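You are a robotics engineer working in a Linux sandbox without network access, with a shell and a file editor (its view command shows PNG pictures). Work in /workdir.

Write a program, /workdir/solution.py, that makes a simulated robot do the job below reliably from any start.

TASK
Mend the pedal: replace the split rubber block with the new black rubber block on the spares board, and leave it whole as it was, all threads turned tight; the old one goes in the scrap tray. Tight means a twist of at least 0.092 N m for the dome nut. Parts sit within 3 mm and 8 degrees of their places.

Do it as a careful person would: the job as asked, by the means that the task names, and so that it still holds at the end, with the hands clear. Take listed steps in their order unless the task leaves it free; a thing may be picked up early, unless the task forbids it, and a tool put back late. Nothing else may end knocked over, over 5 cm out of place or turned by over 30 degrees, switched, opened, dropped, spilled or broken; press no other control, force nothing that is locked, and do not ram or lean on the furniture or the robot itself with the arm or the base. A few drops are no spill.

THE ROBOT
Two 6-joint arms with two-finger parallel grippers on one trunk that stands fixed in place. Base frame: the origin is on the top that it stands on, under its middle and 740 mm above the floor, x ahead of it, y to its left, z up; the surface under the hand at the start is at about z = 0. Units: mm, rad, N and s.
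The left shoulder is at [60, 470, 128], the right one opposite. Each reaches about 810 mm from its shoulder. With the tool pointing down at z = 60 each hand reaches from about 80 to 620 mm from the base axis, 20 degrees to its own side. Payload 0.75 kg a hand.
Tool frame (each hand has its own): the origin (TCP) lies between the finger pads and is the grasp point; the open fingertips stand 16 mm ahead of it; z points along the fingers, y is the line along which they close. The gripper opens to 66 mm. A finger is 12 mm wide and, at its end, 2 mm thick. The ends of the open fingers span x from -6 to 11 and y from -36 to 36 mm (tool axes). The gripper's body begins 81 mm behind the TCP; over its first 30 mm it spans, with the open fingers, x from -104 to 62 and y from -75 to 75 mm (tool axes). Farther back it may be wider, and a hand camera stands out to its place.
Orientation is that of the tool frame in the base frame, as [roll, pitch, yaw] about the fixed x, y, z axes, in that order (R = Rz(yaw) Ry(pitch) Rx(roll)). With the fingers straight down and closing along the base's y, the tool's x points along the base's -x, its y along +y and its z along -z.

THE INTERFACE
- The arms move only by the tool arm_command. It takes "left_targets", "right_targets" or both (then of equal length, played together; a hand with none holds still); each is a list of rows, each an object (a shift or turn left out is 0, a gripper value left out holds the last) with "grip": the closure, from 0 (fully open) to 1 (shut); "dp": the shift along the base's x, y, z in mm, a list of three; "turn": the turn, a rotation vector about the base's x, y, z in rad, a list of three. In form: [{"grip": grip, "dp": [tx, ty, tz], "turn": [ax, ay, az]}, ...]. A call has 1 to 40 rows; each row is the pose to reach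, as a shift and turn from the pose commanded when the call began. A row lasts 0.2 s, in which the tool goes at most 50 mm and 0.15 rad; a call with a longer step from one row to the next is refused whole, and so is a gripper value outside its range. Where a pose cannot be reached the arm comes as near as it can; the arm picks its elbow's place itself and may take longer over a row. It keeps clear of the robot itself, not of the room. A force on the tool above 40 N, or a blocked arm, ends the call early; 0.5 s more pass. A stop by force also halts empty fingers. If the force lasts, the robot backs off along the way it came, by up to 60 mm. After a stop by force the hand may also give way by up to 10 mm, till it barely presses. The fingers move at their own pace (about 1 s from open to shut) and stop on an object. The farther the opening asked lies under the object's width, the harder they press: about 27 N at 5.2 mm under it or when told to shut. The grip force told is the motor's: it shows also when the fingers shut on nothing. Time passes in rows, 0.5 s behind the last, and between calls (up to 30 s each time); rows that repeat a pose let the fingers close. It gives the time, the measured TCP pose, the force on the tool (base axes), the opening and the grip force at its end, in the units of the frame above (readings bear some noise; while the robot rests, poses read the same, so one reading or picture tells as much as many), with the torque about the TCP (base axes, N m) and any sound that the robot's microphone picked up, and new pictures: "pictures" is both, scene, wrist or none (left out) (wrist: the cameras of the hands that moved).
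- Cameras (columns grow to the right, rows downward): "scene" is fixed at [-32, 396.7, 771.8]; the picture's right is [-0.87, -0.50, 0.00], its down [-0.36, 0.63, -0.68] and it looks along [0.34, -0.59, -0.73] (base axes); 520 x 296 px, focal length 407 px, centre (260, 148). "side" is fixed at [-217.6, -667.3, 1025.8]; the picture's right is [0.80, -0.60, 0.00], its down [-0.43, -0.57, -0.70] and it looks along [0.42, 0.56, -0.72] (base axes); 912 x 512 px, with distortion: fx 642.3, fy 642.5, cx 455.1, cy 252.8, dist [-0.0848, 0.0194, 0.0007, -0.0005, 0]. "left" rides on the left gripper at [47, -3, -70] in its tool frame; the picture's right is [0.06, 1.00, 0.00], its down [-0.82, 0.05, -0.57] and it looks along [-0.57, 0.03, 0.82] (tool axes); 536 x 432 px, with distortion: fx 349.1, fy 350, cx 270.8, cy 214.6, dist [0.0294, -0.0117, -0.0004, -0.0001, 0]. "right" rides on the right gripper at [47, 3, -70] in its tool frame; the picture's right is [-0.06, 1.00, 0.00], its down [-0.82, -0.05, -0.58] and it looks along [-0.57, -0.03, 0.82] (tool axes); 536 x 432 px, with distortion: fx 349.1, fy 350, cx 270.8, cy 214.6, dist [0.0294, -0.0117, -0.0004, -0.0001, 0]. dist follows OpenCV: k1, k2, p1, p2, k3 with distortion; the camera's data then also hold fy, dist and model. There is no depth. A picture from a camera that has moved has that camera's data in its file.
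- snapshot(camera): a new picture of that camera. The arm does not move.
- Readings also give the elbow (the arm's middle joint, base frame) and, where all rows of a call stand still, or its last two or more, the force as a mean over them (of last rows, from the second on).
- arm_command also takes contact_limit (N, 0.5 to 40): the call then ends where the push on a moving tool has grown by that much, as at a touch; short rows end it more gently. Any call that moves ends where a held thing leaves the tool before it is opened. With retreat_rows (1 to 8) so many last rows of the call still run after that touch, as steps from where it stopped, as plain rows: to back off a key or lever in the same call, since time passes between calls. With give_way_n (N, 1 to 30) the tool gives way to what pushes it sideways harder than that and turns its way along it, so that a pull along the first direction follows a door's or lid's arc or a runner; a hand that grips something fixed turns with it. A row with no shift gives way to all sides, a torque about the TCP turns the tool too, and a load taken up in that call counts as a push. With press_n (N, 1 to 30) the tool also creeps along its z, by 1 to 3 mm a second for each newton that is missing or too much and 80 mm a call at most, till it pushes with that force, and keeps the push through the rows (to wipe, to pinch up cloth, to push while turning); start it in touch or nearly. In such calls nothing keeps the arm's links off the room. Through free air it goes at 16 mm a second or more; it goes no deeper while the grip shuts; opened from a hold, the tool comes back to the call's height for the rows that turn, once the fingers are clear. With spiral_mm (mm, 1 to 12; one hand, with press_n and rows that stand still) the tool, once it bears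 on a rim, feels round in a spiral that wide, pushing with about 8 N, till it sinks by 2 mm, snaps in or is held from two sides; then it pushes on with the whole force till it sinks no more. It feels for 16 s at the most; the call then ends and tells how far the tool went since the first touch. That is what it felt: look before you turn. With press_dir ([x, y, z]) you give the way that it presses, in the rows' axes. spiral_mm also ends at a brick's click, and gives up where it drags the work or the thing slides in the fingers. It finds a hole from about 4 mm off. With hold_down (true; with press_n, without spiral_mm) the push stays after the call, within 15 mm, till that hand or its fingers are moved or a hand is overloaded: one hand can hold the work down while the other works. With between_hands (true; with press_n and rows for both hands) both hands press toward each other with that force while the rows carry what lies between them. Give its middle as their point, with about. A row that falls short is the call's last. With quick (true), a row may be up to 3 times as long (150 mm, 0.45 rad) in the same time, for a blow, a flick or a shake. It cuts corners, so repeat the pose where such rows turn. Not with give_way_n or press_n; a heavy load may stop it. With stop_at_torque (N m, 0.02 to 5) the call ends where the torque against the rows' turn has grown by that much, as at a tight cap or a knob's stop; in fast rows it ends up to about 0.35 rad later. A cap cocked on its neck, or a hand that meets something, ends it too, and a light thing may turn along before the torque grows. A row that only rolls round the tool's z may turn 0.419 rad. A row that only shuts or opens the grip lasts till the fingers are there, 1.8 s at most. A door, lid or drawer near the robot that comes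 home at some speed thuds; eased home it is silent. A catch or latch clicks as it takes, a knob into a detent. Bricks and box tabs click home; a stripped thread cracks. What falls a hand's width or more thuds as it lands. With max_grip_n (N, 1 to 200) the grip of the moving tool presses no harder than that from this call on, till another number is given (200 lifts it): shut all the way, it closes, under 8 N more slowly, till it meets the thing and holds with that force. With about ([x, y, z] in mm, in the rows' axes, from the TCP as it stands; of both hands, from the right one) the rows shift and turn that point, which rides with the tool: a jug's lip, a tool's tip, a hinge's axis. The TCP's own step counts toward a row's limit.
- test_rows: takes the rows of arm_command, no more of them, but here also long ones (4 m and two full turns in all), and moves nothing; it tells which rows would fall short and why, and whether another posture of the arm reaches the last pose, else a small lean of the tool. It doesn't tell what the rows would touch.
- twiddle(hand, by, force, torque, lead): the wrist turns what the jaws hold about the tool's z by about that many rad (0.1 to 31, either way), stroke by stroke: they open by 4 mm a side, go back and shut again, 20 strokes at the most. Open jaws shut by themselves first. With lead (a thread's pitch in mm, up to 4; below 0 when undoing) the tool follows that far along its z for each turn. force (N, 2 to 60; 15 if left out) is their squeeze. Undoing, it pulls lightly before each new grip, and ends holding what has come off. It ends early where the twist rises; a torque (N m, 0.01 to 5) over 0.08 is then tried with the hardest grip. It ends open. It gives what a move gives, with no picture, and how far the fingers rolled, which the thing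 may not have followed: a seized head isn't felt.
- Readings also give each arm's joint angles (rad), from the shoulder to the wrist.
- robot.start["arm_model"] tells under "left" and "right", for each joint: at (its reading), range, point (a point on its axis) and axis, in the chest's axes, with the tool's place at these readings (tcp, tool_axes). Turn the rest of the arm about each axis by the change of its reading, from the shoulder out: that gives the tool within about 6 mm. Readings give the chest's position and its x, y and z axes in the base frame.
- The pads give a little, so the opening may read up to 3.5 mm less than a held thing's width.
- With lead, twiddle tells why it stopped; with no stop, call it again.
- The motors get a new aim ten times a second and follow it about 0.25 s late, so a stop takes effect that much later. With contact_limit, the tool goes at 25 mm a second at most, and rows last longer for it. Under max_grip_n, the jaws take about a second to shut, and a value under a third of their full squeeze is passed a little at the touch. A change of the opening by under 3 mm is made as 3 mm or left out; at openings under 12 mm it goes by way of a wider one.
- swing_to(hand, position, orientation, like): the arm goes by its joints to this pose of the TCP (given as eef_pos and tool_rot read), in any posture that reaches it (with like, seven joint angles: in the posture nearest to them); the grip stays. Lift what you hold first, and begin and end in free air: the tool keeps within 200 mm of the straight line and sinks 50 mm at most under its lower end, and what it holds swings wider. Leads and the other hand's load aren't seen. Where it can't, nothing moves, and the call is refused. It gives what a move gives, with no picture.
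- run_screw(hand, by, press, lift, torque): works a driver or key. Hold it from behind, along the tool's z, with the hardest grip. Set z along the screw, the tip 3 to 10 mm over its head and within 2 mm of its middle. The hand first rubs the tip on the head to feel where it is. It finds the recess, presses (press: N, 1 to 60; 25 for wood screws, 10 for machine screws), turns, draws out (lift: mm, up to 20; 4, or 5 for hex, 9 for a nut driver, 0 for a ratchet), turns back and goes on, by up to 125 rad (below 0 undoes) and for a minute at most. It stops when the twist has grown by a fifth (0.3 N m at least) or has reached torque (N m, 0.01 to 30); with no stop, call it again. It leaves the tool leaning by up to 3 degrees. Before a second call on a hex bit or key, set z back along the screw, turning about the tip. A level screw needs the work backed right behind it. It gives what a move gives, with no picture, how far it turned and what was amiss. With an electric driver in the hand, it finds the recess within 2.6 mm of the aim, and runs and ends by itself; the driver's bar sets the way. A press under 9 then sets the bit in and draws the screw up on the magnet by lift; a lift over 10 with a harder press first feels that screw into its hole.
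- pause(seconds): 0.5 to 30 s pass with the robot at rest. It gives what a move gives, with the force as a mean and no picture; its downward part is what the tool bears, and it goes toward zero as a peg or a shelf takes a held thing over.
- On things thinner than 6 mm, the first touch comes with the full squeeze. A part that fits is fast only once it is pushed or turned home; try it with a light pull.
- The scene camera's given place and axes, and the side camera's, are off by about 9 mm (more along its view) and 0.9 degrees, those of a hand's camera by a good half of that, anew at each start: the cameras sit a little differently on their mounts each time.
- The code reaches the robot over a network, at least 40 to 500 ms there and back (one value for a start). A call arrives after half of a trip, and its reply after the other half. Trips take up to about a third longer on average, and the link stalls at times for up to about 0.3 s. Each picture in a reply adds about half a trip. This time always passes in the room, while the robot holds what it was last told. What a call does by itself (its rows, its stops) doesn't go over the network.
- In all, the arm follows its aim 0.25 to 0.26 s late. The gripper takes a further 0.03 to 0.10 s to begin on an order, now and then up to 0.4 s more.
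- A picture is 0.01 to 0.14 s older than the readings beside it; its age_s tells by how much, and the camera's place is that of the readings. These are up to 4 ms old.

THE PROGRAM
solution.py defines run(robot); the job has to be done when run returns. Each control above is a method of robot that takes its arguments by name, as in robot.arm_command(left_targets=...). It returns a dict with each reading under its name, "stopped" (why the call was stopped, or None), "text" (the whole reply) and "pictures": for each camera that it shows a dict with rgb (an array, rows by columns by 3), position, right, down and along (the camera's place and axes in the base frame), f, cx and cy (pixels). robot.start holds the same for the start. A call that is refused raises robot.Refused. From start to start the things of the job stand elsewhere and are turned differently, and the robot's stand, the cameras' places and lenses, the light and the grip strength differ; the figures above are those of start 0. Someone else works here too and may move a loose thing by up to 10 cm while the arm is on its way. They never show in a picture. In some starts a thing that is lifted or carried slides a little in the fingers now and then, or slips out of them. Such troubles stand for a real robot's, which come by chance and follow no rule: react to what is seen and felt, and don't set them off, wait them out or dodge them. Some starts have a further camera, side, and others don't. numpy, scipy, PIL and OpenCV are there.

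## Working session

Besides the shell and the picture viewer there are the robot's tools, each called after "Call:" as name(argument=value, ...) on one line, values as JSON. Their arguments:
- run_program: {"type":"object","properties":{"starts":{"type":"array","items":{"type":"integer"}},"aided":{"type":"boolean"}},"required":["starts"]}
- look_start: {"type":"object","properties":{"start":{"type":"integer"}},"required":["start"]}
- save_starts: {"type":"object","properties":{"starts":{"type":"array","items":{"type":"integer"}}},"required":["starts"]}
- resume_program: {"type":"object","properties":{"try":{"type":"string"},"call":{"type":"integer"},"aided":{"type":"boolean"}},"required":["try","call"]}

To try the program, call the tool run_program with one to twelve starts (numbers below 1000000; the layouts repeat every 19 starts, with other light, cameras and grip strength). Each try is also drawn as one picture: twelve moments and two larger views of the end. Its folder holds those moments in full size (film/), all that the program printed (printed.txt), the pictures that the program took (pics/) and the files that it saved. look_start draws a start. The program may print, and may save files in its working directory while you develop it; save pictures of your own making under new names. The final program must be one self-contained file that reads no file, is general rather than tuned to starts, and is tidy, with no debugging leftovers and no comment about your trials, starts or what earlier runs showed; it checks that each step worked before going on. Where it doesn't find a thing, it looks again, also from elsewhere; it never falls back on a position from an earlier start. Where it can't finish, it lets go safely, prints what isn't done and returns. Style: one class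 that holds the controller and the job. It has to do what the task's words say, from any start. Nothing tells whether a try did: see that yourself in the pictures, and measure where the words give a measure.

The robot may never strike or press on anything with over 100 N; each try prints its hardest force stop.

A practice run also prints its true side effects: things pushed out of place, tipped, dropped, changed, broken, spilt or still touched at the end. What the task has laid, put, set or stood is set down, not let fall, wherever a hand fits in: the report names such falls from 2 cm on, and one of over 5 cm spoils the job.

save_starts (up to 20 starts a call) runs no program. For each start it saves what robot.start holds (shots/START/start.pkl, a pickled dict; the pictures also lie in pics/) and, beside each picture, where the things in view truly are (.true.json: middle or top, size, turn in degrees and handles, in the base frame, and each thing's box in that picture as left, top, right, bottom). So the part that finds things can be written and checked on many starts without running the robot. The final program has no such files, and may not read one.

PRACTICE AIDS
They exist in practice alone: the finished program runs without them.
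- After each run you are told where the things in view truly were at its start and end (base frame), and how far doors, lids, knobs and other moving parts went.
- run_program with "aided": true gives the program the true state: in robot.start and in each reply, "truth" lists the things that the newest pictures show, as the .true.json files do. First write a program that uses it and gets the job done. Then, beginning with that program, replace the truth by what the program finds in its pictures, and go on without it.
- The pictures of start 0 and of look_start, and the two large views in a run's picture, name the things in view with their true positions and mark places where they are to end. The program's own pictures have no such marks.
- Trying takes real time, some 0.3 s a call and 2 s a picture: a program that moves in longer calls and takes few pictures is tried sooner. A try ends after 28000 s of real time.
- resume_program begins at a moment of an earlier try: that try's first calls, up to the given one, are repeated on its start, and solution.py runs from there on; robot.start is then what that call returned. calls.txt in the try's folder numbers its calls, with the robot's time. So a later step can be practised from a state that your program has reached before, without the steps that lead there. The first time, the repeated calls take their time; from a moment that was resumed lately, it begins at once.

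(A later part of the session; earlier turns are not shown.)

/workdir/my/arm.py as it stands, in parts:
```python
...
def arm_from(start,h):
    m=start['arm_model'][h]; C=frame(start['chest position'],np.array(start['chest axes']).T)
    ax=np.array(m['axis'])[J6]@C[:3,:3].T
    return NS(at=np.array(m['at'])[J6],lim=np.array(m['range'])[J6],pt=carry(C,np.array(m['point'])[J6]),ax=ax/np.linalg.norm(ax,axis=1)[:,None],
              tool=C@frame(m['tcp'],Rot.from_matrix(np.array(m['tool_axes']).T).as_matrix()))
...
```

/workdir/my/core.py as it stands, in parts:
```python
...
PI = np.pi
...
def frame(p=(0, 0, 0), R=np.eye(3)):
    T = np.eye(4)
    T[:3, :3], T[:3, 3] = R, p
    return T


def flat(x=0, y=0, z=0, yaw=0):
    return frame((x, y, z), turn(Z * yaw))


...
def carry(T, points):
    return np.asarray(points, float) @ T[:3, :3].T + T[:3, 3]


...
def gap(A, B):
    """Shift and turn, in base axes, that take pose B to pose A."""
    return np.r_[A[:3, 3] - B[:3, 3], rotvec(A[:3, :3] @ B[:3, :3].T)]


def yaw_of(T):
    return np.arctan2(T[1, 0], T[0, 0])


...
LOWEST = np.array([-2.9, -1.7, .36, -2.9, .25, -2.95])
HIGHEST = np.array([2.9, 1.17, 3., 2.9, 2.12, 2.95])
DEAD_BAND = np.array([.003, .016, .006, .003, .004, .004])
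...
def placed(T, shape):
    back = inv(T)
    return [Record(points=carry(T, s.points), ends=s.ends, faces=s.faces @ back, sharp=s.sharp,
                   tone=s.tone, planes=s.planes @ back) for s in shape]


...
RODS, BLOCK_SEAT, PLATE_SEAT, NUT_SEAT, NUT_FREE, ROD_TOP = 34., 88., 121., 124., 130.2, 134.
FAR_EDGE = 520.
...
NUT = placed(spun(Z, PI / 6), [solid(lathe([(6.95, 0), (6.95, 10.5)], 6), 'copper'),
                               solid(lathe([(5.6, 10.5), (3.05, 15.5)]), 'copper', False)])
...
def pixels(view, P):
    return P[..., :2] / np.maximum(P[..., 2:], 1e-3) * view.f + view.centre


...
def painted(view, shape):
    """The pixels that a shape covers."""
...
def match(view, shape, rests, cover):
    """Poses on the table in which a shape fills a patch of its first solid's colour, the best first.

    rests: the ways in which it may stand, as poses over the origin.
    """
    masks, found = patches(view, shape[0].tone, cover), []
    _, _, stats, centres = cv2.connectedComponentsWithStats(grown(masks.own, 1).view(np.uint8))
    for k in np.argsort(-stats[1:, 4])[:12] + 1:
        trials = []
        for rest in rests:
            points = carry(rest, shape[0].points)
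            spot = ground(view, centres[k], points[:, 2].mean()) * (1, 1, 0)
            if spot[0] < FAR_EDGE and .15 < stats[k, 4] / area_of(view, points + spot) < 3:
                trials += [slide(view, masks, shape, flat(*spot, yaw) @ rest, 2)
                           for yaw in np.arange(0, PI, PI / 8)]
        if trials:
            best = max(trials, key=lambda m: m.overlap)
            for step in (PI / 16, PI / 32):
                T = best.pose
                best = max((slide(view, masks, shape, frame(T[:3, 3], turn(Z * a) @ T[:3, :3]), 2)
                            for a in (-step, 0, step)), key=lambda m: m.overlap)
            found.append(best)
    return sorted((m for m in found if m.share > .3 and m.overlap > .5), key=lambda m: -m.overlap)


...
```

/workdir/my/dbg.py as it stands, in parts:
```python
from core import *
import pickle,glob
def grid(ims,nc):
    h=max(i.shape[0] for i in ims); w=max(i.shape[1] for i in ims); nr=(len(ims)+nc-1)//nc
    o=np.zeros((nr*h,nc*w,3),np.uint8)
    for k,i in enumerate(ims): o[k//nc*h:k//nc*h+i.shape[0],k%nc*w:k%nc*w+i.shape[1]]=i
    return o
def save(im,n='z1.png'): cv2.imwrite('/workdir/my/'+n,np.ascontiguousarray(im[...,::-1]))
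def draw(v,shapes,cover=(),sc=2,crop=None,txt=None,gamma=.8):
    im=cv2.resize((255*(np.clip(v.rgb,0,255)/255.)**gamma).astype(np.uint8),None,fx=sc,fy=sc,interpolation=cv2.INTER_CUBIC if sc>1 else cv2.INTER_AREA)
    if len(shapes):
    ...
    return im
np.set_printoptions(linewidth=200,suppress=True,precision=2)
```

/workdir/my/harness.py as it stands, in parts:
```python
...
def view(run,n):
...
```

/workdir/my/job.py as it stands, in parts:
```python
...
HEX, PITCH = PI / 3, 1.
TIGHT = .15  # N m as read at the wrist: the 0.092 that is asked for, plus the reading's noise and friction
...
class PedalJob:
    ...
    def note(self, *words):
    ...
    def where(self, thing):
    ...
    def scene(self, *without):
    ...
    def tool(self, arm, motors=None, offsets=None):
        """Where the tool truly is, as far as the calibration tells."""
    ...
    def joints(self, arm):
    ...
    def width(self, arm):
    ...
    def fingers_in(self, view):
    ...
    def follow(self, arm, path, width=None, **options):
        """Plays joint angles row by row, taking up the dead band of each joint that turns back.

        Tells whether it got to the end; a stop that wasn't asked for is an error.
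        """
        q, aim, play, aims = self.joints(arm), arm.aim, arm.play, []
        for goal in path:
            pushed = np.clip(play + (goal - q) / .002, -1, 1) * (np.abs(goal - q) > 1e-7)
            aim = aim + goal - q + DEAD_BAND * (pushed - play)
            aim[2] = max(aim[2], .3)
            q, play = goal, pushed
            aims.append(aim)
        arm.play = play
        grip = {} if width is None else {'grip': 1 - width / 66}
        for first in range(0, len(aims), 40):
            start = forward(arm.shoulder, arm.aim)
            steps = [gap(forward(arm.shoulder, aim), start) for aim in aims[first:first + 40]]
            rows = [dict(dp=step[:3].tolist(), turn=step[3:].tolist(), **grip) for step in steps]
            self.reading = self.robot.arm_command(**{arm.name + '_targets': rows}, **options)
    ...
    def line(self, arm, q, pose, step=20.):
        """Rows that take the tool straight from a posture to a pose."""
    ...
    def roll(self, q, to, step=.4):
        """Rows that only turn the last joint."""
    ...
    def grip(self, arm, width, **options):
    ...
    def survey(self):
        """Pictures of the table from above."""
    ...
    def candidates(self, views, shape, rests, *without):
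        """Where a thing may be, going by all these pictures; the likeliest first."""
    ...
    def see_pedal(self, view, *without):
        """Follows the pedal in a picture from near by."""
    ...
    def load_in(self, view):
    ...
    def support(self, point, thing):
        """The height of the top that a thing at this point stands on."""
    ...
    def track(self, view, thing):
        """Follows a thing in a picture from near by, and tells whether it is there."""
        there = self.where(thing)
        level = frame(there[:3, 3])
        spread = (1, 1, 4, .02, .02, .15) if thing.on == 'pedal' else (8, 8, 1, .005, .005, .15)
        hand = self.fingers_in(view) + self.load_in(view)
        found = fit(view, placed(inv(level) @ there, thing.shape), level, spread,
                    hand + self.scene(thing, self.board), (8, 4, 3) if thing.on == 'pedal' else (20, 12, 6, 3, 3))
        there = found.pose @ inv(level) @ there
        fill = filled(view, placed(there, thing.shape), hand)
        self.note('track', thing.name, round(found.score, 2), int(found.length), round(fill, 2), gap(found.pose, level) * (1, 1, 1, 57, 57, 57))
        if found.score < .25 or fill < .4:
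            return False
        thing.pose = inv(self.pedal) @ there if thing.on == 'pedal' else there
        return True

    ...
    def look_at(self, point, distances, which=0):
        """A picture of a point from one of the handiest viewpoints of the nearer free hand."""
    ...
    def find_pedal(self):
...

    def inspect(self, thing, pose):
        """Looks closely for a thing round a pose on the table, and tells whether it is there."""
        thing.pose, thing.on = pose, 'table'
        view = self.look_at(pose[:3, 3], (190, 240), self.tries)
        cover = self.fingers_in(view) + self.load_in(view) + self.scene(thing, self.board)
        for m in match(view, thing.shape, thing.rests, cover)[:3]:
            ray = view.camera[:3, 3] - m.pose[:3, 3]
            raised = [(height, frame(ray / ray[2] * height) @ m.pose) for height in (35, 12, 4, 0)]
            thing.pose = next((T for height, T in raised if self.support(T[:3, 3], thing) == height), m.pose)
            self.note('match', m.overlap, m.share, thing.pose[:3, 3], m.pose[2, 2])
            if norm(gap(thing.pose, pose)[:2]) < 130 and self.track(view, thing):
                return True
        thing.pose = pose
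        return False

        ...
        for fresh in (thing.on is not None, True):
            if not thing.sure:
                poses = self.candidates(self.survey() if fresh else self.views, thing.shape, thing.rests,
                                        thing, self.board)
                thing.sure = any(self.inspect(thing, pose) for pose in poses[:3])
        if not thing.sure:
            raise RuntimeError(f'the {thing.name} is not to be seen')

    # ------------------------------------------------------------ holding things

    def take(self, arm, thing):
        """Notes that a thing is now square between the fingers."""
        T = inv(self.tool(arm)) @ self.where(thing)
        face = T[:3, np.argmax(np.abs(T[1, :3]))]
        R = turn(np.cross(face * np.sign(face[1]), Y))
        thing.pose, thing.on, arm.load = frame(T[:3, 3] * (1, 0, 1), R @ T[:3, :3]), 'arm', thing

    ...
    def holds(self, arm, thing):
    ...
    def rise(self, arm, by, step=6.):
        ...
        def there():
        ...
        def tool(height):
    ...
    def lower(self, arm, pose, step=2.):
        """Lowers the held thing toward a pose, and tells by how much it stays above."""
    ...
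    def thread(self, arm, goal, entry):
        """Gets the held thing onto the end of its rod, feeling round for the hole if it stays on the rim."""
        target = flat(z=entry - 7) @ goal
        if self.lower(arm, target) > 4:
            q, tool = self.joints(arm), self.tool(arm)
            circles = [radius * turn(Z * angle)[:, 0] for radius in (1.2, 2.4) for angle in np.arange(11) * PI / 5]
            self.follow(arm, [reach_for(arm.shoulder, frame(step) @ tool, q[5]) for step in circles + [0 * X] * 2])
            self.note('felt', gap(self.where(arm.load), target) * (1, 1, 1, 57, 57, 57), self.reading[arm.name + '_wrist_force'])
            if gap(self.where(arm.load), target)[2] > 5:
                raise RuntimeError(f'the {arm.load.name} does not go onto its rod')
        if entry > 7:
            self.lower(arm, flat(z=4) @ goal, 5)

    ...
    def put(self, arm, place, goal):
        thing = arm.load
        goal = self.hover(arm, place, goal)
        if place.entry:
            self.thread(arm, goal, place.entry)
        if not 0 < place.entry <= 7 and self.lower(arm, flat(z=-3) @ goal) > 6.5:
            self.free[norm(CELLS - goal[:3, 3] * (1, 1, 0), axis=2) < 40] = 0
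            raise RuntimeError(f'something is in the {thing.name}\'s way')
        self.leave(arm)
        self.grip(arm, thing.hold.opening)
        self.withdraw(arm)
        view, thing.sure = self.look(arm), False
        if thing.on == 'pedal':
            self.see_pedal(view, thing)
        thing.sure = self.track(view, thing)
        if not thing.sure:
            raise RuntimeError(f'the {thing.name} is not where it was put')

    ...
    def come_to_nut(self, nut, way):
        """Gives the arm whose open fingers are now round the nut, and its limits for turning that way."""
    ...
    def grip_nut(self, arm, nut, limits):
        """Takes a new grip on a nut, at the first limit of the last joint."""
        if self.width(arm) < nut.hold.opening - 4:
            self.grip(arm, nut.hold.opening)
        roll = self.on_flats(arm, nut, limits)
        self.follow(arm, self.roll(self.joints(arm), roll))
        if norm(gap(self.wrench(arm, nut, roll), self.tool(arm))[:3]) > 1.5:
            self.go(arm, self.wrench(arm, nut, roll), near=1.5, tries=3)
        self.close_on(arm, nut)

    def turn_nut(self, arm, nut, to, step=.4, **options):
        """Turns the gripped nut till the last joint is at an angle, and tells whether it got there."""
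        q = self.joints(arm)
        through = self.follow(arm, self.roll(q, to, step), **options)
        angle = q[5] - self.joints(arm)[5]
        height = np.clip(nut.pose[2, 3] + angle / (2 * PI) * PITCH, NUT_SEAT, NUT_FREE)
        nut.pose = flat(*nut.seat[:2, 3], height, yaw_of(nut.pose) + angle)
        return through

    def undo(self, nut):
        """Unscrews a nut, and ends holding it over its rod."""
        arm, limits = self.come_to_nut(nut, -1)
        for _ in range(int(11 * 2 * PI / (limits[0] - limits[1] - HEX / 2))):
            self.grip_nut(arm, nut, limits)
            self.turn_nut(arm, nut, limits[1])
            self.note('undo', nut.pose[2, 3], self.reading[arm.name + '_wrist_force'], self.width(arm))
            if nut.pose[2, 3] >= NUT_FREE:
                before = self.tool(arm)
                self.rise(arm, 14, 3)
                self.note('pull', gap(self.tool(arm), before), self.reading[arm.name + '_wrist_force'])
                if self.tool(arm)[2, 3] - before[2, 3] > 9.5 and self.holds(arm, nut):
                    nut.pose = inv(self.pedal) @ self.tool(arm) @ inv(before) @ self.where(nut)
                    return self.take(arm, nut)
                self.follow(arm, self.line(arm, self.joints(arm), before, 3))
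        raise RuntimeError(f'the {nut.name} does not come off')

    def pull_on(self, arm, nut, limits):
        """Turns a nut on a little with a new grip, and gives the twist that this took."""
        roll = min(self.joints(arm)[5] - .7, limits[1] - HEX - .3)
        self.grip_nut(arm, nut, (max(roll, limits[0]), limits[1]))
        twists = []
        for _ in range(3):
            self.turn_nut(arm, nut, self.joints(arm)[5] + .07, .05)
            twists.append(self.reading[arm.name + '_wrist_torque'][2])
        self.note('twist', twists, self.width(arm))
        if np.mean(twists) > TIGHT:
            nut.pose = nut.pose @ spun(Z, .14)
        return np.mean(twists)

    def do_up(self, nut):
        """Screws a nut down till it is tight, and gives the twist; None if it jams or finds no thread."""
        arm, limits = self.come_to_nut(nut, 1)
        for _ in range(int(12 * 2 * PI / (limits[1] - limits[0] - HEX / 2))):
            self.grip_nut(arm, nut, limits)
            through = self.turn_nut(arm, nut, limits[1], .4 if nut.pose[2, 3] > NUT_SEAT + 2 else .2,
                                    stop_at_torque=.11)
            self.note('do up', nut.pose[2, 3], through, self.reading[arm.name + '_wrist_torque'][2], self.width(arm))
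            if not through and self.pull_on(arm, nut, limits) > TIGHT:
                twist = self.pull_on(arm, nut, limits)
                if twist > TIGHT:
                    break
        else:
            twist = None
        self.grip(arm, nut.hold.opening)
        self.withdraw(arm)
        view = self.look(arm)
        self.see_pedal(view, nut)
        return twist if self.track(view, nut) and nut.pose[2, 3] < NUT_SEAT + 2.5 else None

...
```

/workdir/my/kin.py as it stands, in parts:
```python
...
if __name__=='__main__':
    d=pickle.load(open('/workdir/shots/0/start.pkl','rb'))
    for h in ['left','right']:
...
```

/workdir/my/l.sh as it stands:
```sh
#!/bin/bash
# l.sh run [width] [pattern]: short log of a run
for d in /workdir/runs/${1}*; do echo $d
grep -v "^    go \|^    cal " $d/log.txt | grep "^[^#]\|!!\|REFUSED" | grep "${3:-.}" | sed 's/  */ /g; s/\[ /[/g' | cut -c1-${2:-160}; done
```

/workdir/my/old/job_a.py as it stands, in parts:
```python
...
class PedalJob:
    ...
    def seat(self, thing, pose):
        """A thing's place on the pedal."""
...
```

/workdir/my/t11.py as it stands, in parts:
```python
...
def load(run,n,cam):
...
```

Call:
run_program(starts=[1,13], aided=true)

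```text
start 1: the program ran to its end; ended at 1329 s after 687 calls; force stops 0; side effects: none; picture: runs/022_start1/film.png
truly, at the start (base frame, mm): pedal holder middle [182.0, 14.0, 67.0], turned -64.0 degrees; black rubber block middle [167.0, 45.0, 88.0], turned -64.0 degrees; black rubber block middle [385.0, 148.0, 33.0], turned -15.0 degrees; pedal end plate middle [182.0, 14.0, 126.0], turned -64.0 degrees; dome nut middle [167.0, 45.0, 132.0], turned -64.0 degrees; dome nut middle [197.0, -16.0, 132.0], turned -64.0 degrees; split rubber block middle [197.0, -16.0, 88.0], turned -64.0 degrees; scrap tray top [273.0, -174.0, 4.0], turned -100.0 degrees; spares board middle [277.0, 221.0, 16.0], turned -85.0 degrees; scrap tray middle [273.0, -174.0, 15.0], turned -100.0 degrees; pedal leaflet middle [534.0, 38.0, 133.0], turned -93.0 degrees; folded orange t-shirt middle [359.0, 457.0, 31.0], turned -89.0 degrees; folded orange t-shirt middle [368.0, 462.0, 10.0], turned -91.0 degrees
truly, at the end (base frame, mm): pedal holder middle [181.0, 15.0, 67.0], turned -65.0 degrees; black rubber block middle [167.0, 46.0, 88.0], turned -65.0 degrees; black rubber block middle [195.0, -15.0, 88.0], turned 25.0 degrees; pedal end plate middle [182.0, 15.0, 127.0], turned -65.0 degrees; dome nut middle [167.0, 46.0, 137.0], turned -121.0 degrees; dome nut middle [111.0, -106.0, 8.0], turned 45.0 degrees; split rubber block middle [270.0, -172.0, 37.0], turned -144.0 degrees; scrap tray top [273.0, -174.0, 4.0], turned -100.0 degrees; folded orange t-shirt middle [359.0, 457.0, 31.0], turned -89.0 degrees; folded blue shorts middle [361.0, -460.0, 24.0], turned -89.0 degrees; folded orange t-shirt middle [368.0, 462.0, 10.0], turned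 -91.0 degrees; folded blue shorts middle [367.0, -454.0, 8.0], turned -91.0 degrees; spares board middle [277.0, 221.0, 16.0], turned -85.0 degrees; scrap tray middle [273.0, -174.0, 15.0], turned -100.0 degrees; blue shorts middle [622.0, 417.0, 34.0], its own corners (two of the hem, then the upper outer ends) [[573.0, 425.0, 1.0], [580.0, 306.0, 1.0], [687.0, 295.0, 4.0], [713.0, 443.0, 3.0]], the middle of its top edge [642.0, 338.0, 1.0], 18% lying open; orange t-shirt middle [634.0, -355.0, 35.0], its own corners (two of the hem, then the upper outer ends) [[553.0, -350.0, 2.0], [629.0, -332.0, 1.0], [650.0, -453.0, 1.0], [573.0, -282.0, 3.0]], the middle of its top edge [726.0, -407.0, 2.0], 17% lying open
Trouble: the second dome nut is not where it was put.
Trouble: the second dome nut did not run down its thread.
Trouble: the second dome nut did not run down its thread.
Trouble: the right arm fell short.
Trouble: the right arm fell short.
Trouble: the right arm fell short.
Trouble: the right arm fell short.
Not done: fasten the second nut; fasten the first nut.

start 13: the program ran to its end; ended at 1293 s after 591 calls; force stops 0; side effects: none; picture: runs/022_start13/film.png
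truly, at the start (base frame, mm): pedal holder middle [315.0, 21.0, 67.0], turned -84.0 degrees; black rubber block middle [312.0, 55.0, 88.0], turned -84.0 degrees; black rubber block middle [218.0, 219.0, 45.0], turned 158.0 degrees; pedal end plate middle [315.0, 21.0, 126.0], turned -84.0 degrees; dome nut middle [312.0, 55.0, 132.0], turned -84.0 degrees; dome nut middle [318.0, -12.0, 132.0], turned -84.0 degrees; split rubber block middle [318.0, -12.0, 88.0], turned -84.0 degrees; scrap tray top [266.0, -179.0, 4.0], turned -108.0 degrees; spares board middle [267.0, 214.0, 16.0], turned -88.0 degrees; scrap tray middle [266.0, -179.0, 15.0], turned -108.0 degrees; pedal leaflet middle [544.0, 11.0, 133.0], turned -104.0 degrees; folded orange t-shirt middle [360.0, 457.0, 31.0], turned -89.0 degrees; folded orange t-shirt middle [368.0, 462.0, 10.0], turned -91.0 degrees
truly, at the end (base frame, mm): pedal holder middle [315.0, 21.0, 67.0], turned -84.0 degrees; black rubber block middle [312.0, 55.0, 88.0], turned -84.0 degrees; black rubber block middle [319.0, -12.0, 88.0], turned 95.0 degrees; pedal end plate middle [315.0, 21.0, 127.0], turned -84.0 degrees; dome nut middle [312.0, 55.0, 138.0], turned 66.0 degrees; dome nut middle [200.0, 8.0, 8.0], turned -1.0 degrees; split rubber block middle [268.0, -178.0, 37.0], turned -108.0 degrees; scrap tray top [267.0, -177.0, 4.0], turned -108.0 degrees; folded orange t-shirt middle [360.0, 457.0, 31.0], turned -89.0 degrees; folded blue shorts middle [361.0, -460.0, 24.0], turned -89.0 degrees; folded orange t-shirt middle [368.0, 462.0, 10.0], turned -91.0 degrees; folded blue shorts middle [367.0, -454.0, 8.0], turned -91.0 degrees; spares board middle [267.0, 214.0, 16.0], turned -88.0 degrees; scrap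 tray middle [267.0, -177.0, 15.0], turned -108.0 degrees; blue shorts middle [622.0, 416.0, 34.0], its own corners (two of the hem, then the upper outer ends) [[573.0, 425.0, 1.0], [580.0, 306.0, 1.0], [688.0, 294.0, 4.0], [714.0, 443.0, 3.0]], the middle of its top edge [642.0, 338.0, 1.0], 18% lying open; orange t-shirt middle [634.0, -355.0, 35.0], its own corners (two of the hem, then the upper outer ends) [[553.0, -350.0, 2.0], [629.0, -332.0, 1.0], [650.0, -453.0, 1.0], [573.0, -282.0, 3.0]], the middle of its top edge [726.0, -407.0, 2.0], 17% lying open
Trouble: the second dome nut is not where it was put.
Trouble: the right arm fell short.
Trouble: the right arm fell short.
Trouble: the right arm fell short.
Trouble: the second dome nut is not to be seen.
Trouble: the right arm fell short.
Trouble: the right arm fell short.
Not done: fasten the second nut; fasten the first nut.
```

```bash
cd /workdir; my/l.sh 022_start1/ 150 | grep -v "undo\|pedal 0\|^ load\|truth" | head -150
```

```text
/workdir/runs/022_start1/calls.txt
/workdir/runs/022_start1/film
/workdir/runs/022_start1/film.png
/workdir/runs/022_start1/log.txt
/workdir/runs/022_start1/pics
/workdir/runs/022_start1/printed.txt
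/workdir/runs/022_start1/solution.py
/workdir/runs/022_start1/stgrep: /workdir/runs/022_start1/calls.txt/log.txt: Not a directory
grep: /workdir/runs/022_start1/film/log.txt: No such file or directory
grep: /workdir/runs/022_start1/film.png/log.txt: Not a directory
grep: /workdir/runs/022_start1/log.txt/log.txt: Not a directory
grep: /workdir/runs/022_start1/pics/log.txt: No such file or directory
grep: /workdir/runs/022_start1/printed.txt/log.txt: Not a directory
grep: /workdir/runs/022_start1/solution.py/log.txt: Not a directory
grep: /workdir/runs/022_start1/st/log.txt: No such file or directory
```

```bash
cd /workdir; cat > my/l.sh <<'EOF'
#!/bin/bash
# l.sh run [width] : short log of a run (exact folder name if there is one)
ds=/workdir/runs/${1}; [ -d $ds ] || ds=$(ls -d /workdir/runs/${1}*)
for d in $ds; do echo $d
grep -v "^    go \|^    cal " $d/log.txt | grep "^[^#]\|!!\|REFUSED" | sed 's/  */ /g; s/\[ /[/g; s/ \]/]/g; s/; the commanded.*//; s/ p \[.*Tz/ Tz/' | cut -c1-${2:-160}; done
EOF
my/l.sh 022_start1 150 | grep -v "undo\|pedal 0\|^ load\|truth" | head -170
```

```text
/workdir/runs/022_start1
STEP 0 get_ready [] after call 0 t 0.0
 misfits [1.5 2.16 1.41 3.3 2.65 2.37 1.68 1.42] [0. 3.79 -11.78 22.43 -8.76 -27.06]
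 misfits [2.22 1.09 2.06 4.31 3.4 3.07 3.13 1.7 3.25 2.47 1.06 3.2 5.97 4.8 2.18 2.18] [-3.26 -0.2 -7.82 29.91 -44.11 32.69]
 paler [0.81 1.21 0.3 1.15 0.39 1.4 1.52 1.45 1.69 1.24]
STEP 1 find ['scrap tray'] after call 57 t 145.4
 match 0.9219462467799039 0.8655260559839936 [278.45 -169.91 0.] 1.0
 track scrap tray 0.54 239 0.96 [3.75 1.65 -3.24 -0.51 -0.09 -4.]
STEP 2 find ['new block'] after call 59 t 151.9
 OFF scrap tray table [273.0, -174.0, 15.0] yaw -100.0 tilt 0 err [-9.2 -5.9 3.2]
 match 0.9156045470203238 1.0237523037670089 [393.8 152. 33.] 1.0
 track new block 0.63 74 0.95 [-0.21 -0.49 -0.32 -0.05 -0.1 -1.26]
STEP 3 take_off ['first dome nut'] after call 62 t 164.7
 OFF new block table [385.0, 148.0, 33.0] yaw -15.0 tilt 0 err [-8.6 -3.5 0.3]
 pull [-0.54 -0.79 11.71 -0.01 0. 0.01] [-0.1, -0.9, -2.4]
 hover [-0.51 -0.37 15.14 0.33 0.53 0.22]
 hover [0.16 -0.35 -0.36 -0.19 -0.05 -0.49]
 lower [-0.21 0.07 2.71 -0.02 -0.1 0.4] [0.4, -2.7, 13.3]
 OFF first dome nut table [111.0, -106.0, 8.0] yaw 45.0 tilt 0 err [-8.8 -2.1 0.6]
 track first dome nut 0.4 76 0.89 [-0.68 0.13 -0.16 0.02 0.01 -0.29]
STEP 4 take_off ['second dome nut'] after call 118 t 286.6
 pull [-0.26 -0.32 11.69 0.01 0. 0.] [-0.6, -0.5, -1.5]
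 hover [-1.03 0.49 17.54 -0.03 0.09 0.42]
 hover [-0.14 0.4 0.75 0.18 -0.07 0.22]
 lower [-0.11 -1.06 5.86 -0.1 -0.19 -0.19] [-1.4, 2.3, 15.8]
 track second dome nut 0.52 73 0.65 [0.07 -0.82 -0.32 -0.04 -0.03 0.53]
STEP 5 take_off ['end plate'] after call 169 t 403.5
 grasp end plate left [0. -0. 0.] [0. 0. 19.2]
 hover [0.09 -0.11 16.27 0.18 -0.56 0.62]
 hover [-0.36 0.16 0.57 0.11 0.26 0.36]
 lower [0.59 -0.59 1.59 -0.41 -0.16 -0.52] [-0.1, 2.4, 16.4]
 track end plate 0.65 189 0.87 [-0.57 -0.24 -1.36 -0.03 -0.01 0.13]
STEP 6 scrap ['split block'] after call 192 t 440.3
 grasp split block right [0. -0. 0.] [0. 0. 24.2]
 track scrap tray 0.55 158 0.85 [-0.52 -1.71 0.54 0.33 0.07 0.57]
 hover [1.98 3.82 15.49 -0.03 -0.52 -0.43]
 track scrap tray 0.52 143 0.82 [-0.06 0.21 -0.05 0.18 -0.44 -0.03]
 hover [1.84 0.16 -0.64 0.18 0.18 -0.15]
 lower [0.7 2.78 2.62 0.84 -0.32 0.2] [0.0, 0.0, 1.8]
 OFF split block table [270.0, -172.0, 37.0] yaw -144.0 tilt 0 err [-12. -5. 3.1]
 track split block 0.57 74 0.77 [-2.81 -1.85 1.98 -0.04 -0.03 0.2]
STEP 7 put_on ['new block'] after call 219 t 483.5
 grasp new block left [0. -0. 0.] [0. 0. 24.2]
 track new block 0.74 80 0.95 [-1.81 1.72 -0.43 -0.03 -0. -2.33]
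 track new block 0.77 97 0.97 [0.33 0.07 0.22 0.04 0.02 0.04]
 track new block 0.76 121 0.98 [-0.45 -0.37 -0.68 0.03 0.01 -0.05]
 hover [0.03 -1. 14.73 -2.21 -0.37 -0.45]
 hover [-0.8 -1.22 -5.41 0.4 0.17 0.17]
 hover [0.57 -0.05 -1.73 -0.01 -0.09 -0.44]
 lower [0.45 -0.25 2.07 -0.32 0.14 0.04] [1.7, -8.0, 3.0]
 lower [1.03 -0.96 4.23 -0.47 -0.24 0.3] [0.4, -0.7, 1.7]
 lower [0.37 -1.04 1.44 -0.47 -0.36 0.03] [2.7, -3.5, 4.0]
 OFF new block pedal [196.0, -16.0, 88.0] yaw 26.0 tilt 0 err [-8.6 -3.1 -0.8]
 track new block 0.85 74 0.81 [-0.83 0.65 -1.48 -1.26 -0.61 0.3]
STEP 8 put_on ['end plate'] after call 254 t 530.9
 grasp end plate left [0. -0. 0.] [0. 0. 21.53]
 track end plate 0.67 173 0.88 [-0.19 -0.31 -0.48 -0.09 -0.02 0.09]
 track end plate 0.61 199 0.87 [0.15 0.12 0.81 -0.17 -0.07 -0.13]
 track end plate 0.57 235 0.88 [-0.04 -0.34 -0.27 0.09 0.04 -0.25]
 hover [0.57 0.15 15.88 0.67 -0.04 0.22]
 hover [-0.6 0.83 2.15 -0.42 -0.08 -0.14]
 hover [-0.3 -0.17 -0.16 -0.02 -0.06 0.1]
 lower [0.62 -0.51 -0.06 0.07 -0.01 0.28] [0.0, -0.8, 0.9]
 lower [0.73 -0.02 -2.26 0.09 -0.01 -0.25] [1.3, -4.5, 0.9]
 lower [0.23 -0.08 1.44 -0.23 -0.02 0.01] [2.3, -5.3, 6.1]
 track end plate 0.61 191 1.0 [1.35 0.15 -1.62 -0.4 -0.63 0.11]
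STEP 9 fasten ['second dome nut'] after call 287 t 587.9
 grasp second dome nut left [0. -0. 0.] [0. 0. 19.2]
 track second dome nut 0.58 62 0.63 [0.33 0.39 -0.21 -0.02 -0.03 -0.63]
 track second dome nut 0.57 72 0.67 [0.04 -0.47 -0.1 -0.02 -0.02 0.49]
 track second dome nut 0.52 88 0.69 [-0.14 0.44 0.33 0. 0.01 -0.08]
 hover [-0.93 -1.37 16.04 0.96 -0.02 -0.18]
 hover [-1.73 -0.31 1.95 -0.15 -0.36 0.17]
 hover [0.72 -0.32 -0.13 0.04 0.12 0.]
 lower [0.32 -0.37 4.21 -0.56 -0.09 0.13] [-0.4, 1.9, 16.7]
 felt [0.27 -0.36 4.02 -0.48 -0.24 0.01] [0.5, -1.9, 7.6]
 track second dome nut 0.61 72 0.37 [-0.42 0.01 2.65 0.32 0.31 -0.95]
 TROUBLE the second dome nut is not where it was put
 track second dome nut 0.54 66 0.43 [-0.64 -0.23 0.51 0.27 0.24 -1.13]
 do up 129.89296765340936 True 0.02 11.1
 do up 129.0600565997182 True 0.03 11.0
 do up 128.22825476478081 True -0.01 11.0
 do up 127.3922215658843 True 0.01 11.0
 do up 126.55956781950907 True 0.03 11.0
 do up 125.72678671729206 True -0.01 11.0
 do up 124.89203611915048 True 0.03 11.0
#372 arm l r28 {'stop_at_torque': 0.11} t 732.8 Tz -0.17 w 11.2 g 32.9 q6 1.384 !! stopped in row 8 (left hand): the torque grew by the amount asked
 do up 124.73591836067955 False -0.17 11.2
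 twist [0.17, 0.2, 0.25] 11.2
 twist [0.1, 0.23, 0.27] 11.2
 OFF end plate pedal [181.0, 15.0, 127.0] yaw -65.0 tilt 0 err [-8.7 -3.1 1.]
 track second dome nut 0.59 61 0.26 [-0.21 -0.43 -0.21 0.22 -0.21 -2.]
 pull [0.01 -0.22 10.98 0.01 0. 0.01] [-0.1, 0.6, -8.2]
 TROUBLE the second dome nut did not run down its thread
 track second dome nut 0.45 49 0.43 [-0.03 -0.39 1.38 -0.04 -0.06 2.05]
 do up 130.2 True 0.02 12.7
 do up 129.3667475254207 True 0.04 12.7
 do up 128.53422989325915 True 0.03 12.5
 do up 127.69731249517793 True 0.05 12.7
 do up 126.86781982580273 True -0.02 12.6
 do up 126.03335692561217 True 0.02 12.6
 do up 125.19938981996778 True -0.01 11.1
#500 arm l r28 {'stop_at_torque': 0.11} t 974.1 Tz -0.17 w 11.1 g 32.7 q6 0.944 !! stopped in row 10 (left hand): the torque grew by the amount asked
 do up 124.97395591611946 False -0.17 11.1
 twist [0.1, 0.12, 0.28] 11.2
 twist [0.14, 0.2, 0.17] 11.2
 track second dome nut 0.56 70 0.33 [-0.4 -0.45 1.81 0.16 0.43 -3.58]
 pull [-0.5 -0.31 11.57 0.01 0. 0.01] [-1.1, 2.9, 7.1]
 TROUBLE the second dome nut did not run down its thread
 track second dome nut 0.62 48 0.32 [-0.51 -0.11 0.09 0.02 -0.21 0.62]
 OFF second dome nut table [167.0, 46.0, 137.0] yaw -121.0 tilt 0 err [-7.4 -2.5 129.3]
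 OFF new block pedal [195.0, -15.0, 88.0] yaw 25.0 tilt 0 err [-8.8 -2.3 0.5]
 match 0.7166666666666667 1.2214885647758917 [331.05 -710.17 6.5] 6.123233995736766e-17
 match 0.5789473684210525 0.8655605527747857 [307.12 -846.23 0.] 1.0
 match 0.5499181669394435 0.9234010703660156 [309.95 -836.48 6.5] 6.123233995736766e-17
#602 arm r r11 t 1161.4 Tz -0.02 w 66.0 g 0.1 q6 -0.042 !! right hand out of reach, approached as far as the arm can: row 8 (row 8: joint 5 at its end
 TROUBLE the right arm fell short
#630 arm r r11 t 1216.8 Tz -0.02 w 66.0 g 0.1 q6 -0.035 !! right hand out of reach, approached as far as the arm can: row 8 (row 8: joint 5 at its end
 TROUBLE the right arm fell short
#658 arm r r11 t 1269.9 Tz -0.04 w 66.0 g 0.1 q6 -0.03 !! right hand out of reach, approached as far as the arm can: row 8 (row 8: joint 5 at its end 
 TROUBLE the right arm fell short
#686 arm r r11 t 1323.6 Tz -0.01 w 66.0 g 0.1 q6 -0.026 !! right hand out of reach, approached as far as the arm can: row 8 (row 8: joint 5 at its end
 TROUBLE the right arm fell short
STEP 10 clear_off [] after call 686 t 1323.6
```

```bash
cd /workdir; my/l.sh 022_start13 130 | grep -v "undo\|pedal 0\|^ load\|truth\|^ hover" | sed -n '2,95p'; grep -h "^    pedal \|^    load" runs/022*/log.txt | awk '{print $1,$2}' | sort | uniq -c | awk '{printf "%s%s:%s ",substr($2,1,1),$3,$1}'; ls runs/022_start1/st | tr '\n' ' ' | cut -c1-1200
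```

```text
STEP 0 get_ready [] after call 0 t 0.0
 misfits [2.8 2.53 2.59 2.13 1.78 3.59 1.65 2.83] [0. 0.34 5.99 14.73 2.96 -36.47]
 misfits [3.18 3.65 3.15 2.65 3.17 3.96 1.7 2.77 3.69 3.43 3. 4.01 5.98 3.11 2.99] [31.81 11.79 -8. -78.5 -20.53 68.36]
 paler [-1.29 -1.21 -0.94 -1.6 -1.45 -1.07 -0.96 -1.08 -1.43 -0.84 -1.45 -1.53 -0.29 -1.26 -0.47]
STEP 1 find ['scrap tray'] after call 56 t 155.1
 match 0.9315724395569703 0.8666859580453926 [267.08 -178.12 0.] 1.0
 track scrap tray 0.52 230 0.97 [2.58 2.05 -2.24 -0.86 0.49 0.32]
STEP 2 find ['new block'] after call 58 t 161.7
 OFF new block table [218.0, 219.0, 45.0] yaw 158.0 tilt 0 err [4.9 -13.5 12.]
 match 0.9591144438493127 1.0245589527972623 [218.47 219.72 45.] 1.0
 track new block 0.61 76 0.9 [-0.18 0.28 -1.54 -0.07 0.09 -0.95]
STEP 3 take_off ['first dome nut'] after call 61 t 174.0
 pull [-0.13 -0.83 11.38 -0.01 0. 0.01] [-3.8, -5.6, -2.3]
 lower [0.27 0.55 3.39 -0.01 -0.11 0.38] [-0.3, -3.1, 15.5]
 track first dome nut 0.56 79 0.88 [0.46 -0.44 -0.06 0.07 0.01 -0.06]
STEP 4 take_off ['second dome nut'] after call 118 t 305.1
 pull [-0.07 -0.15 10.1 0. 0. 0.01] [-0.4, 1.8, -1.5]
 lower [0.76 -1.2 3.31 -0.13 -0.25 -0.04] [0.3, -1.4, 2.3]
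 track second dome nut 0.41 83 0.83 [0.83 0.99 -0.19 -0.01 -0.01 2.26]
STEP 5 take_off ['end plate'] after call 176 t 444.6
 grasp end plate left [0. -0. 0.] [0. 0. 19.2]
 lower [0.84 -0.5 4.01 -0.23 -0. -0.1] [-0.5, 1.8, 3.4]
 track end plate 0.68 216 0.89 [-0.09 0.53 -0.18 0.08 0.11 -0.14]
STEP 6 scrap ['split block'] after call 201 t 482.6
 grasp split block right [0. -0.2 0.] [-1.23 0. 24.08]
 track scrap tray 0.74 121 0.9 [-0.21 -2.53 -2.7 0.39 -0.11 -0.64]
 track scrap tray 0.76 134 0.86 [1.5 4.3 0.79 0.22 -0.09 0.12]
 lower [-0.5 -0.68 4.68 0.1 -0.35 0.09] [-1.6, -5.5, 14.1]
 track split block 0.68 82 0.87 [-0.15 -2.71 0.87 -0. 0.01 0.18]
STEP 7 put_on ['new block'] after call 222 t 527.6
 grasp new block left [0. -0.2 0.] [-1.23 0. 24.08]
 track new block 0.75 99 0.92 [-0.73 -0.61 0.04 -0.13 0.05 2.31]
 track new block 0.71 118 0.93 [0.04 -0.62 0.11 -0.12 0.06 -0.13]
 track new block 0.58 150 0.93 [-0.01 0.04 0.83 -0.07 0.03 0.53]
 lower [-0.29 -1.46 1.7 -0.17 -0.11 -0.22] [4.1, -7.1, 2.6]
 lower [0.04 -1.08 7.41 -0.96 -0.16 0.1] [0.3, -0.8, 4.7]
 lower [-0.14 -0.73 1.51 -0.51 -0.13 -0.15] [-1.4, 0.2, 3.5]
 track new block 0.74 79 0.66 [-0.33 0.5 -1.52 -0.27 0.56 -1.2]
STEP 8 put_on ['end plate'] after call 260 t 587.8
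 grasp end plate left [0. -0. 0.] [0. 0. 19.2]
 track end plate 0.66 187 0.89 [-0.38 -1.67 -0.93 -0.01 -0.08 0.02]
 track end plate 0.71 215 0.88 [0.35 0.1 -0.27 -0.28 -0.11 0.3]
 track end plate 0.67 256 0.88 [-1.09 0.82 0.11 -0.21 -0.16 0.07]
 lower [-0.14 -1.32 -0.83 -0.14 -0.36 -0.18] [2.9, -5.1, 0.7]
 lower [-0.24 0.35 1.49 0.12 -0.06 -0.] [1.4, -0.5, -1.0]
 lower [0.89 -0.65 3.47 -0.44 -0.27 0.09] [0.4, -1.4, 7.0]
 track end plate 0.66 207 1.0 [1.11 -1.16 -0.26 0.24 0.59 -0.38]
STEP 9 fasten ['second dome nut'] after call 290 t 632.4
 grasp second dome nut left [0. -0. 0.] [0. 0. 19.2]
 track second dome nut 0.45 67 0.83 [-0.21 -1.07 0.02 -0. -0.01 6.55]
 track second dome nut 0.4 86 0.86 [-0.12 0.2 -0.42 -0. -0.04 16.76]
 track second dome nut 0.44 93 0.93 [0.09 0.16 -0.62 -0. 0.03 2.91]
 lower [0.04 0.07 2.65 0.14 0.06 -0.14] [-0.5, 1.2, 16.1]
 track second dome nut 0.49 82 0.33 [-0.24 0.83 1.47 -0.14 -0.15 0.32]
 TROUBLE the second dome nut is not where it was put
 track second dome nut 0.58 54 0.38 [-0.13 0.02 -0.46 0.37 0.15 0.43]
 OFF second dome nut table [200.0, 8.0, 8.0] yaw -1.0 tilt 0 err [-114.4 -48.4 0.3]
 OFF second dome nut table [312.0, 55.0, 138.0] yaw 66.0 tilt 0 err [-115. -156.9 131.5]
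#372 arm r r11 t 797.3 Tz -0.01 w 65.6 g 0.0 q6 -0.072 !! right hand out of reach, approached as far as the arm can: row 9 (row 9:
 TROUBLE the right arm fell short
#400 arm r r11 t 857.3 Tz 0.02 w 65.9 g 0.0 q6 -0.075 !! right hand out of reach, approached as far as the arm can: row 9 (row 9: 
 TROUBLE the right arm fell short
 match 0.529886914378029 0.3687084572264816 [381.93 368.75 6.5] 6.123233995736766e-17
#452 arm r r11 t 974.0 Tz 0.02 w 65.6 g 0.0 q6 -0.075 !! right hand out of reach, approached as far as the arm can: row 9 (row 9: 
 TROUBLE the right arm fell short
 TROUBLE the second dome nut is not to be seen
#538 arm r r11 t 1168.4 Tz -0.02 w 65.9 g 0.1 q6 -0.073 !! right hand out of reach, approached as far as the arm can: row 9 (row 9
 TROUBLE the right arm fell short
#590 arm r r11 t 1287.3 Tz 0.02 w 65.6 g 0.1 q6 -0.072 !! right hand out of reach, approached as far as the arm can: row 9 (row 9:
 TROUBLE the right arm fell short
STEP 10 clear_off [] after call 590 t 1287.3
l0.28:1 l0.32:1 l0.34:2 l0.4:1 l0.41:2 l0.45:1 l0.46:1 l0.47:1 l0.48:1 l0.52:2 l0.53:2 l0.54:1 l0.56:1 l0.57:1 l0.58:2 l0.61:2 l0.62:1 l0.63:1 l0.64:1 l0.65:1 l0.66:3 l0.67:1 l0.68:1 l0.7:1 l0.72:1 l0.74:1 p0.42:3 p0.43:1 p0.48:1 p0.49:3 p0.51:1 p0.52:3 p0.54:1 p0.55:2 p0.56:4 p0.58:3 p0.59:5 p0.6:3 p0.61:3 p0.62:4 p0.63:2 p0.64:3 p0.65:2 p0.67:1 p0.73:1 p0.74:3 p0.77:2 p0.78:1 p0.83:5 p0.84:1 s0.pkl s1.pkl s10.pkl s2.pkl s3.pkl s4.pkl s5.pkl s6.pkl s7.pkl s8.pkl s9.pkl v11.pkl v111.pkl v114.pkl v118.pkl v122.pkl v124.pkl v15.pkl v162.pkl v165.pkl v169.pkl v17.pkl v173.pkl v175.pkl v180.pkl v186.pkl v188.pkl v19.pkl v192.pkl v197.pkl v200.pkl v205.pkl v21.pkl v210.pkl v215.pkl v219.pkl v224.pkl v227.pkl v232.pkl v238.pkl v24.pkl v243.pkl v248.pkl v254.pkl v258.pkl v26.pkl v260.pkl v265.pkl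 v273.pkl v278.pkl v28.pkl v281.pkl v287.pkl v290.pkl v292.pkl v294.pkl v299.pkl v30.pkl v304.pkl v307.pkl v312.pkl v32.pkl v320.pkl v322.pkl v326.pkl v328.pkl v34.pkl v36.pkl v38.pkl v388.pkl v393.pkl v396.pkl v42.pkl v44.pkl v452.pkl v454.pkl v457.pkl v459.pkl v46.pkl v48.pkl v5.pkl v50.pkl v515.pkl v52.pkl v520.pkl v523.pkl v54.pkl v56.pkl v580.pkl v582.pkl v584.pkl v587.pkl v589.pkl v59.pkl v591.pkl v593.pkl v597.pkl v599.pkl v601.pkl v610.pkl v612.pkl v615.pkl v617.pkl v619.pkl v62.pkl v621.pkl v625.pkl v627.pkl v629.pkl v638.pkl v640.pkl v643.pkl v645.pkl v647.pkl v649.pkl v653.pkl v655.pkl v657.pkl v66.pkl v666.pkl v668.pkl v671.pkl v673.pkl v675.pkl v677.pkl v68.pkl v681.pkl v683.pkl v685.pkl v7.pkl v9.pkl views.pkl 
```

```bash
cd /workdir/my; grep -n "snapshot" ../runs/022_start13/log.txt | awk '{print $1}' | sed -n '52,66p' | tr '\n' ' '; cat > t12.py <<'EOF'
from harness import *
import core
def chroma(rgb):
    level = np.log(cv2.GaussianBlur(rgb, (0, 0), 1) + np.float32(8))
    red, yellow = level[..., 0] - level[..., 1], level[..., 1] - level[..., 2]
    light = level.mean(2)
    usual = np.array([.27, .34, 4.8])
    samples = np.stack([red, yellow, light], -1)[::6, ::6].reshape(-1, 3)
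    for radius in (.18, .13, .1):
        near = samples[(norm(samples[:, :2] - usual[:2], axis=1) < radius) & (samples[:, 2] > 3.9)]
        if len(near) > 300: usual = np.median(near, axis=0)
    return red-usual[0],yellow-usual[1],light-usual[2],usual
if __name__=='__main__':
  ims=[]
  for run,ns in (('022_start1',(292,312,320,388,515)),('022_start13',(293,295,298,313,321))):
    for n in ns:
        try: j,v=view(run,n)
        except FileNotFoundError: print('no',n); continue
        nut=j.nuts[1]; sh=placed(j.where(nut),nut.shape)
        r,y,l,u=chroma(v.rgb); m=painted(v,sh)&~painted(v,j.fingers_in(v))
        print(run,n,u,np.percentile(r[m],(20,50,80)),np.percentile(y[m],(20,50,80)),np.percentile(l[m],(20,50,80)))
        c=pixels(v,carry(inv(v.camera),j.where(nut)[:3,3]+Z*7)).astype(int)
        ims.append(draw(v,sh,j.fingers_in(v),2,(max(0,c[0]-75),max(0,c[1]-60),c[0]+75,c[1]+60),n))
  save(grid(ims,5))
EOF
python t12.py
```

```text
393:#239 406:#244 419:#249 432:#254 445:#260 453:#263 457:#265 467:#270 474:#275 487:#280 498:#284 511:#290 521:#294 527:#297 537:#302 022_start1 292 [0.3  0.37 4.79] [0.08 0.23 0.32] [0.04 0.19 0.32] [-0.53 -0.36  0.04]
022_start1 312 [0.29 0.36 4.75] [0.06 0.14 0.26] [-0.03  0.04  0.2 ] [-0.44 -0.14  0.19]
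022_start1 320 [0.29 0.37 4.89] [-0.02  0.11  0.21] [-0.09  0.    0.12] [-0.31 -0.04  0.2 ]
022_start1 388 [0.3  0.39 4.86] [-0.07  0.09  0.2 ] [-0.1  -0.03  0.12] [-0.36 -0.03  0.3 ]
022_start1 515 [0.3  0.37 4.83] [-0.08  0.09  0.23] [-0.1  -0.02  0.17] [-0.4  -0.06  0.3 ]
no 293
no 295
no 298
no 313
no 321
```

View /workdir/my/z1.png

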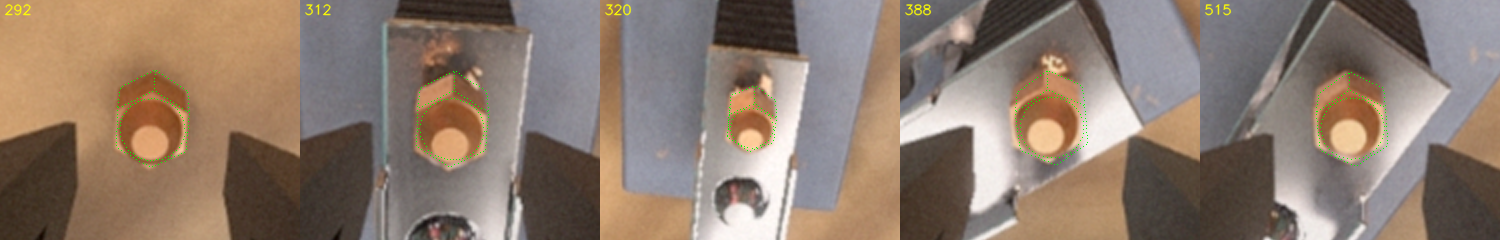

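```bash
cd /workdir/my; python - <<'EOF'
import pickle
d=pickle.load(open('/workdir/shots/0/start.pkl','rb'))
print(d['arm_model']['right']['range'],d['arm_model']['left']['range'])
s=open('job.py').read()
def rep(a,b):
    global s
    assert s.count(a)==1,(s.count(a),a)
    s=s.replace(a,b)
def between(a,b,new):
    global s
    i=s.index(a); k=s.index(b,i); s=s[:i]+new+s[k:]
rep('''            aim = aim + goal - q + DEAD_BAND * (pushed - play)
            aim[2] = max(aim[2], .3)
''','''            aim = np.clip(aim + goal - q + DEAD_BAND * (pushed - play), LOWEST - (0, 0, .06, 0, 0, 0), HIGHEST)
''')
rep("if found.score < .25 or fill < .4:","if found.score < .25 or fill < (.12 if thing.shape is NUT else .4):")
between("    def inspect(self","    # ------------------------------------------------------------ holding things",'''    def inspect(self, thing, point):
        """Looks closely for a thing round a point of the table, and tells whether it is there."""
        view, before = self.look_at(point, (190, 240), self.tries), (thing.on, thing.pose)
        cover = self.fingers_in(view) + self.load_in(view) + self.scene(thing, self.board)
        for m in match(view, thing.shape, thing.rests, cover)[:3]:
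            ray = view.camera[:3, 3] - m.pose[:3, 3]
            raised = [(height, frame(ray / ray[2] * height) @ m.pose) for height in (35, 12, 4, 0)]
            thing.pose = next((T for height, T in raised if self.support(T[:3, 3], thing) == height), m.pose)
            thing.on = 'table'
            self.note('match', round(m.overlap, 2), round(m.share, 2), thing.pose[:3, 3], m.pose[2, 2])
            if norm(thing.pose[:2, 3] - point[:2]) < 130 and self.track(view, thing):
                return True
        thing.on, thing.pose = before
        return False

    def guesses(self, thing):
        """Points round which a thing may be: where it was last, then where new pictures suggest."""
        if thing.on:
            yield np.r_[self.where(thing)[:2, 3], thing.rests[0][2, 3]]
        for fresh in (False, True)[bool(thing.on):]:
            views = self.survey() if fresh else self.views
            for pose in self.candidates(views, thing.shape, thing.rests, thing, self.board)[:3]:
                yield pose[:3, 3]

    def find(self, thing):
        """Makes sure where the pedal is, and a thing: on its rod or anywhere on the table."""
        if not self.holder.sure:
            self.find_pedal()
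        if not thing.sure and thing.on == 'pedal':
            view = self.look_at(self.where(thing)[:3, 3], (150, 190), self.tries)
            self.see_pedal(view, thing)
            thing.sure = self.track(view, thing)
        thing.sure = thing.sure or any(self.inspect(thing, point) for point in self.guesses(thing))
        if not thing.sure:
            raise RuntimeError(f'the {thing.name} is not to be seen')

''')
rep("if self.lower(arm, target) > 4:","if self.lower(arm, target) > 4.5:")
rep("target)[2] > 5:","target)[2] > 5.3:")
rep("@ goal) > 6.5:","@ goal) > 8:")
between("    def turn_nut(self","    def pull_on(",'''    def turn_nut(self, arm, nut, to, step=.4, **options):
        """Turns the gripped nut till the last joint is at an angle, and tells whether it got there."""
        q = self.joints(arm)
        through = self.follow(arm, self.roll(q, to, step), **options)
        angle = q[5] - self.joints(arm)[5]
        height = np.clip(nut.pose[2, 3] + angle / (2 * PI) * PITCH, NUT_SEAT, NUT_FREE)
        nut.pose = flat(*nut.seat[:2, 3], height, yaw_of(nut.pose) + angle)
        return through

    def undo(self, nut):
        """Unscrews a nut, and ends holding it over its rod."""
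        arm, limits = self.come_to_nut(nut, -1)
        turns = (NUT_FREE - nut.pose[2, 3]) / PITCH + .35
        while turns > -4:
            self.grip_nut(arm, nut, limits)
            turns -= (self.joints(arm)[5] - limits[1]) / (2 * PI)
            self.turn_nut(arm, nut, limits[1])
            self.note('undo', nut.pose[2, 3], self.reading[arm.name + '_wrist_force'], self.width(arm))
            if turns < 0:
                before = self.tool(arm)
                self.rise(arm, 20, 4)
                self.note('pull', gap(self.tool(arm), before), self.reading[arm.name + '_wrist_force'], self.width(arm))
                if self.tool(arm)[2, 3] - before[2, 3] > 13.5 and self.holds(arm, nut):
                    nut.pose = inv(self.pedal) @ self.tool(arm) @ inv(before) @ self.where(nut)
                    return self.take(arm, nut)
                if self.holds(arm, nut):
                    self.follow(arm, self.line(arm, self.joints(arm), before, 4))
        raise RuntimeError(f'the {nut.name} does not come off')

''')
between("    def do_up(self","        self.grip(arm, nut.hold.opening)\n        self.withdraw",'''    def do_up(self, nut):
        """Screws a nut down till it is tight, and gives the twist; None if it jams or finds no thread."""
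        arm, limits = self.come_to_nut(nut, 1)
        snug, twists, turns = nut.pose[2, 3] < NUT_SEAT + 1.5, [0, 0], 0
        while min(twists[-2:]) < TIGHT and turns < 11 and len(twists) < 16:
            if snug:
                twists.append(self.pull_on(arm, nut, limits))
                snug = twists[-1] > TIGHT / 2
            else:
                self.grip_nut(arm, nut, limits)
                turns += (limits[1] - self.joints(arm)[5]) / (2 * PI)
                snug = not self.turn_nut(arm, nut, limits[1], .4 if nut.pose[2, 3] > NUT_SEAT + 2 else .2,
                                         stop_at_torque=.11)
                self.note('do up', nut.pose[2, 3], snug, self.reading[arm.name + '_wrist_torque'][2], self.width(arm))
''')
rep("return twist if self.track(view, nut) and nut.pose[2, 3] < NUT_SEAT + 2.5 else None",
    "down = self.track(view, nut) and nut.pose[2, 3] < NUT_SEAT + 3\n        return twists[-1] if down and min(twists[-2:]) >= TIGHT else None")
open('job.py','w').write(s)
s=open('core.py').read()
rep("if spot[0] < FAR_EDGE and .15","if spot[0] < FAR_EDGE and abs(spot[1]) < 480 and .15")
open('core.py','w').write(s)
EOF
```

```text
[[-3.05433, 3.05433], [-1.81514, 1.22173], [0.0, 0.0], [0.03491, 3.10669], [-3.05433, 3.05433], [-1.8326, 2.19911], [-3.05433, 3.05433]] [[-3.05433, 3.05433], [-1.81514, 1.22173], [0.0, 0.0], [0.03491, 3.10669], [-3.05433, 3.05433], [-1.8326, 2.19911], [-3.05433, 3.05433]]
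```

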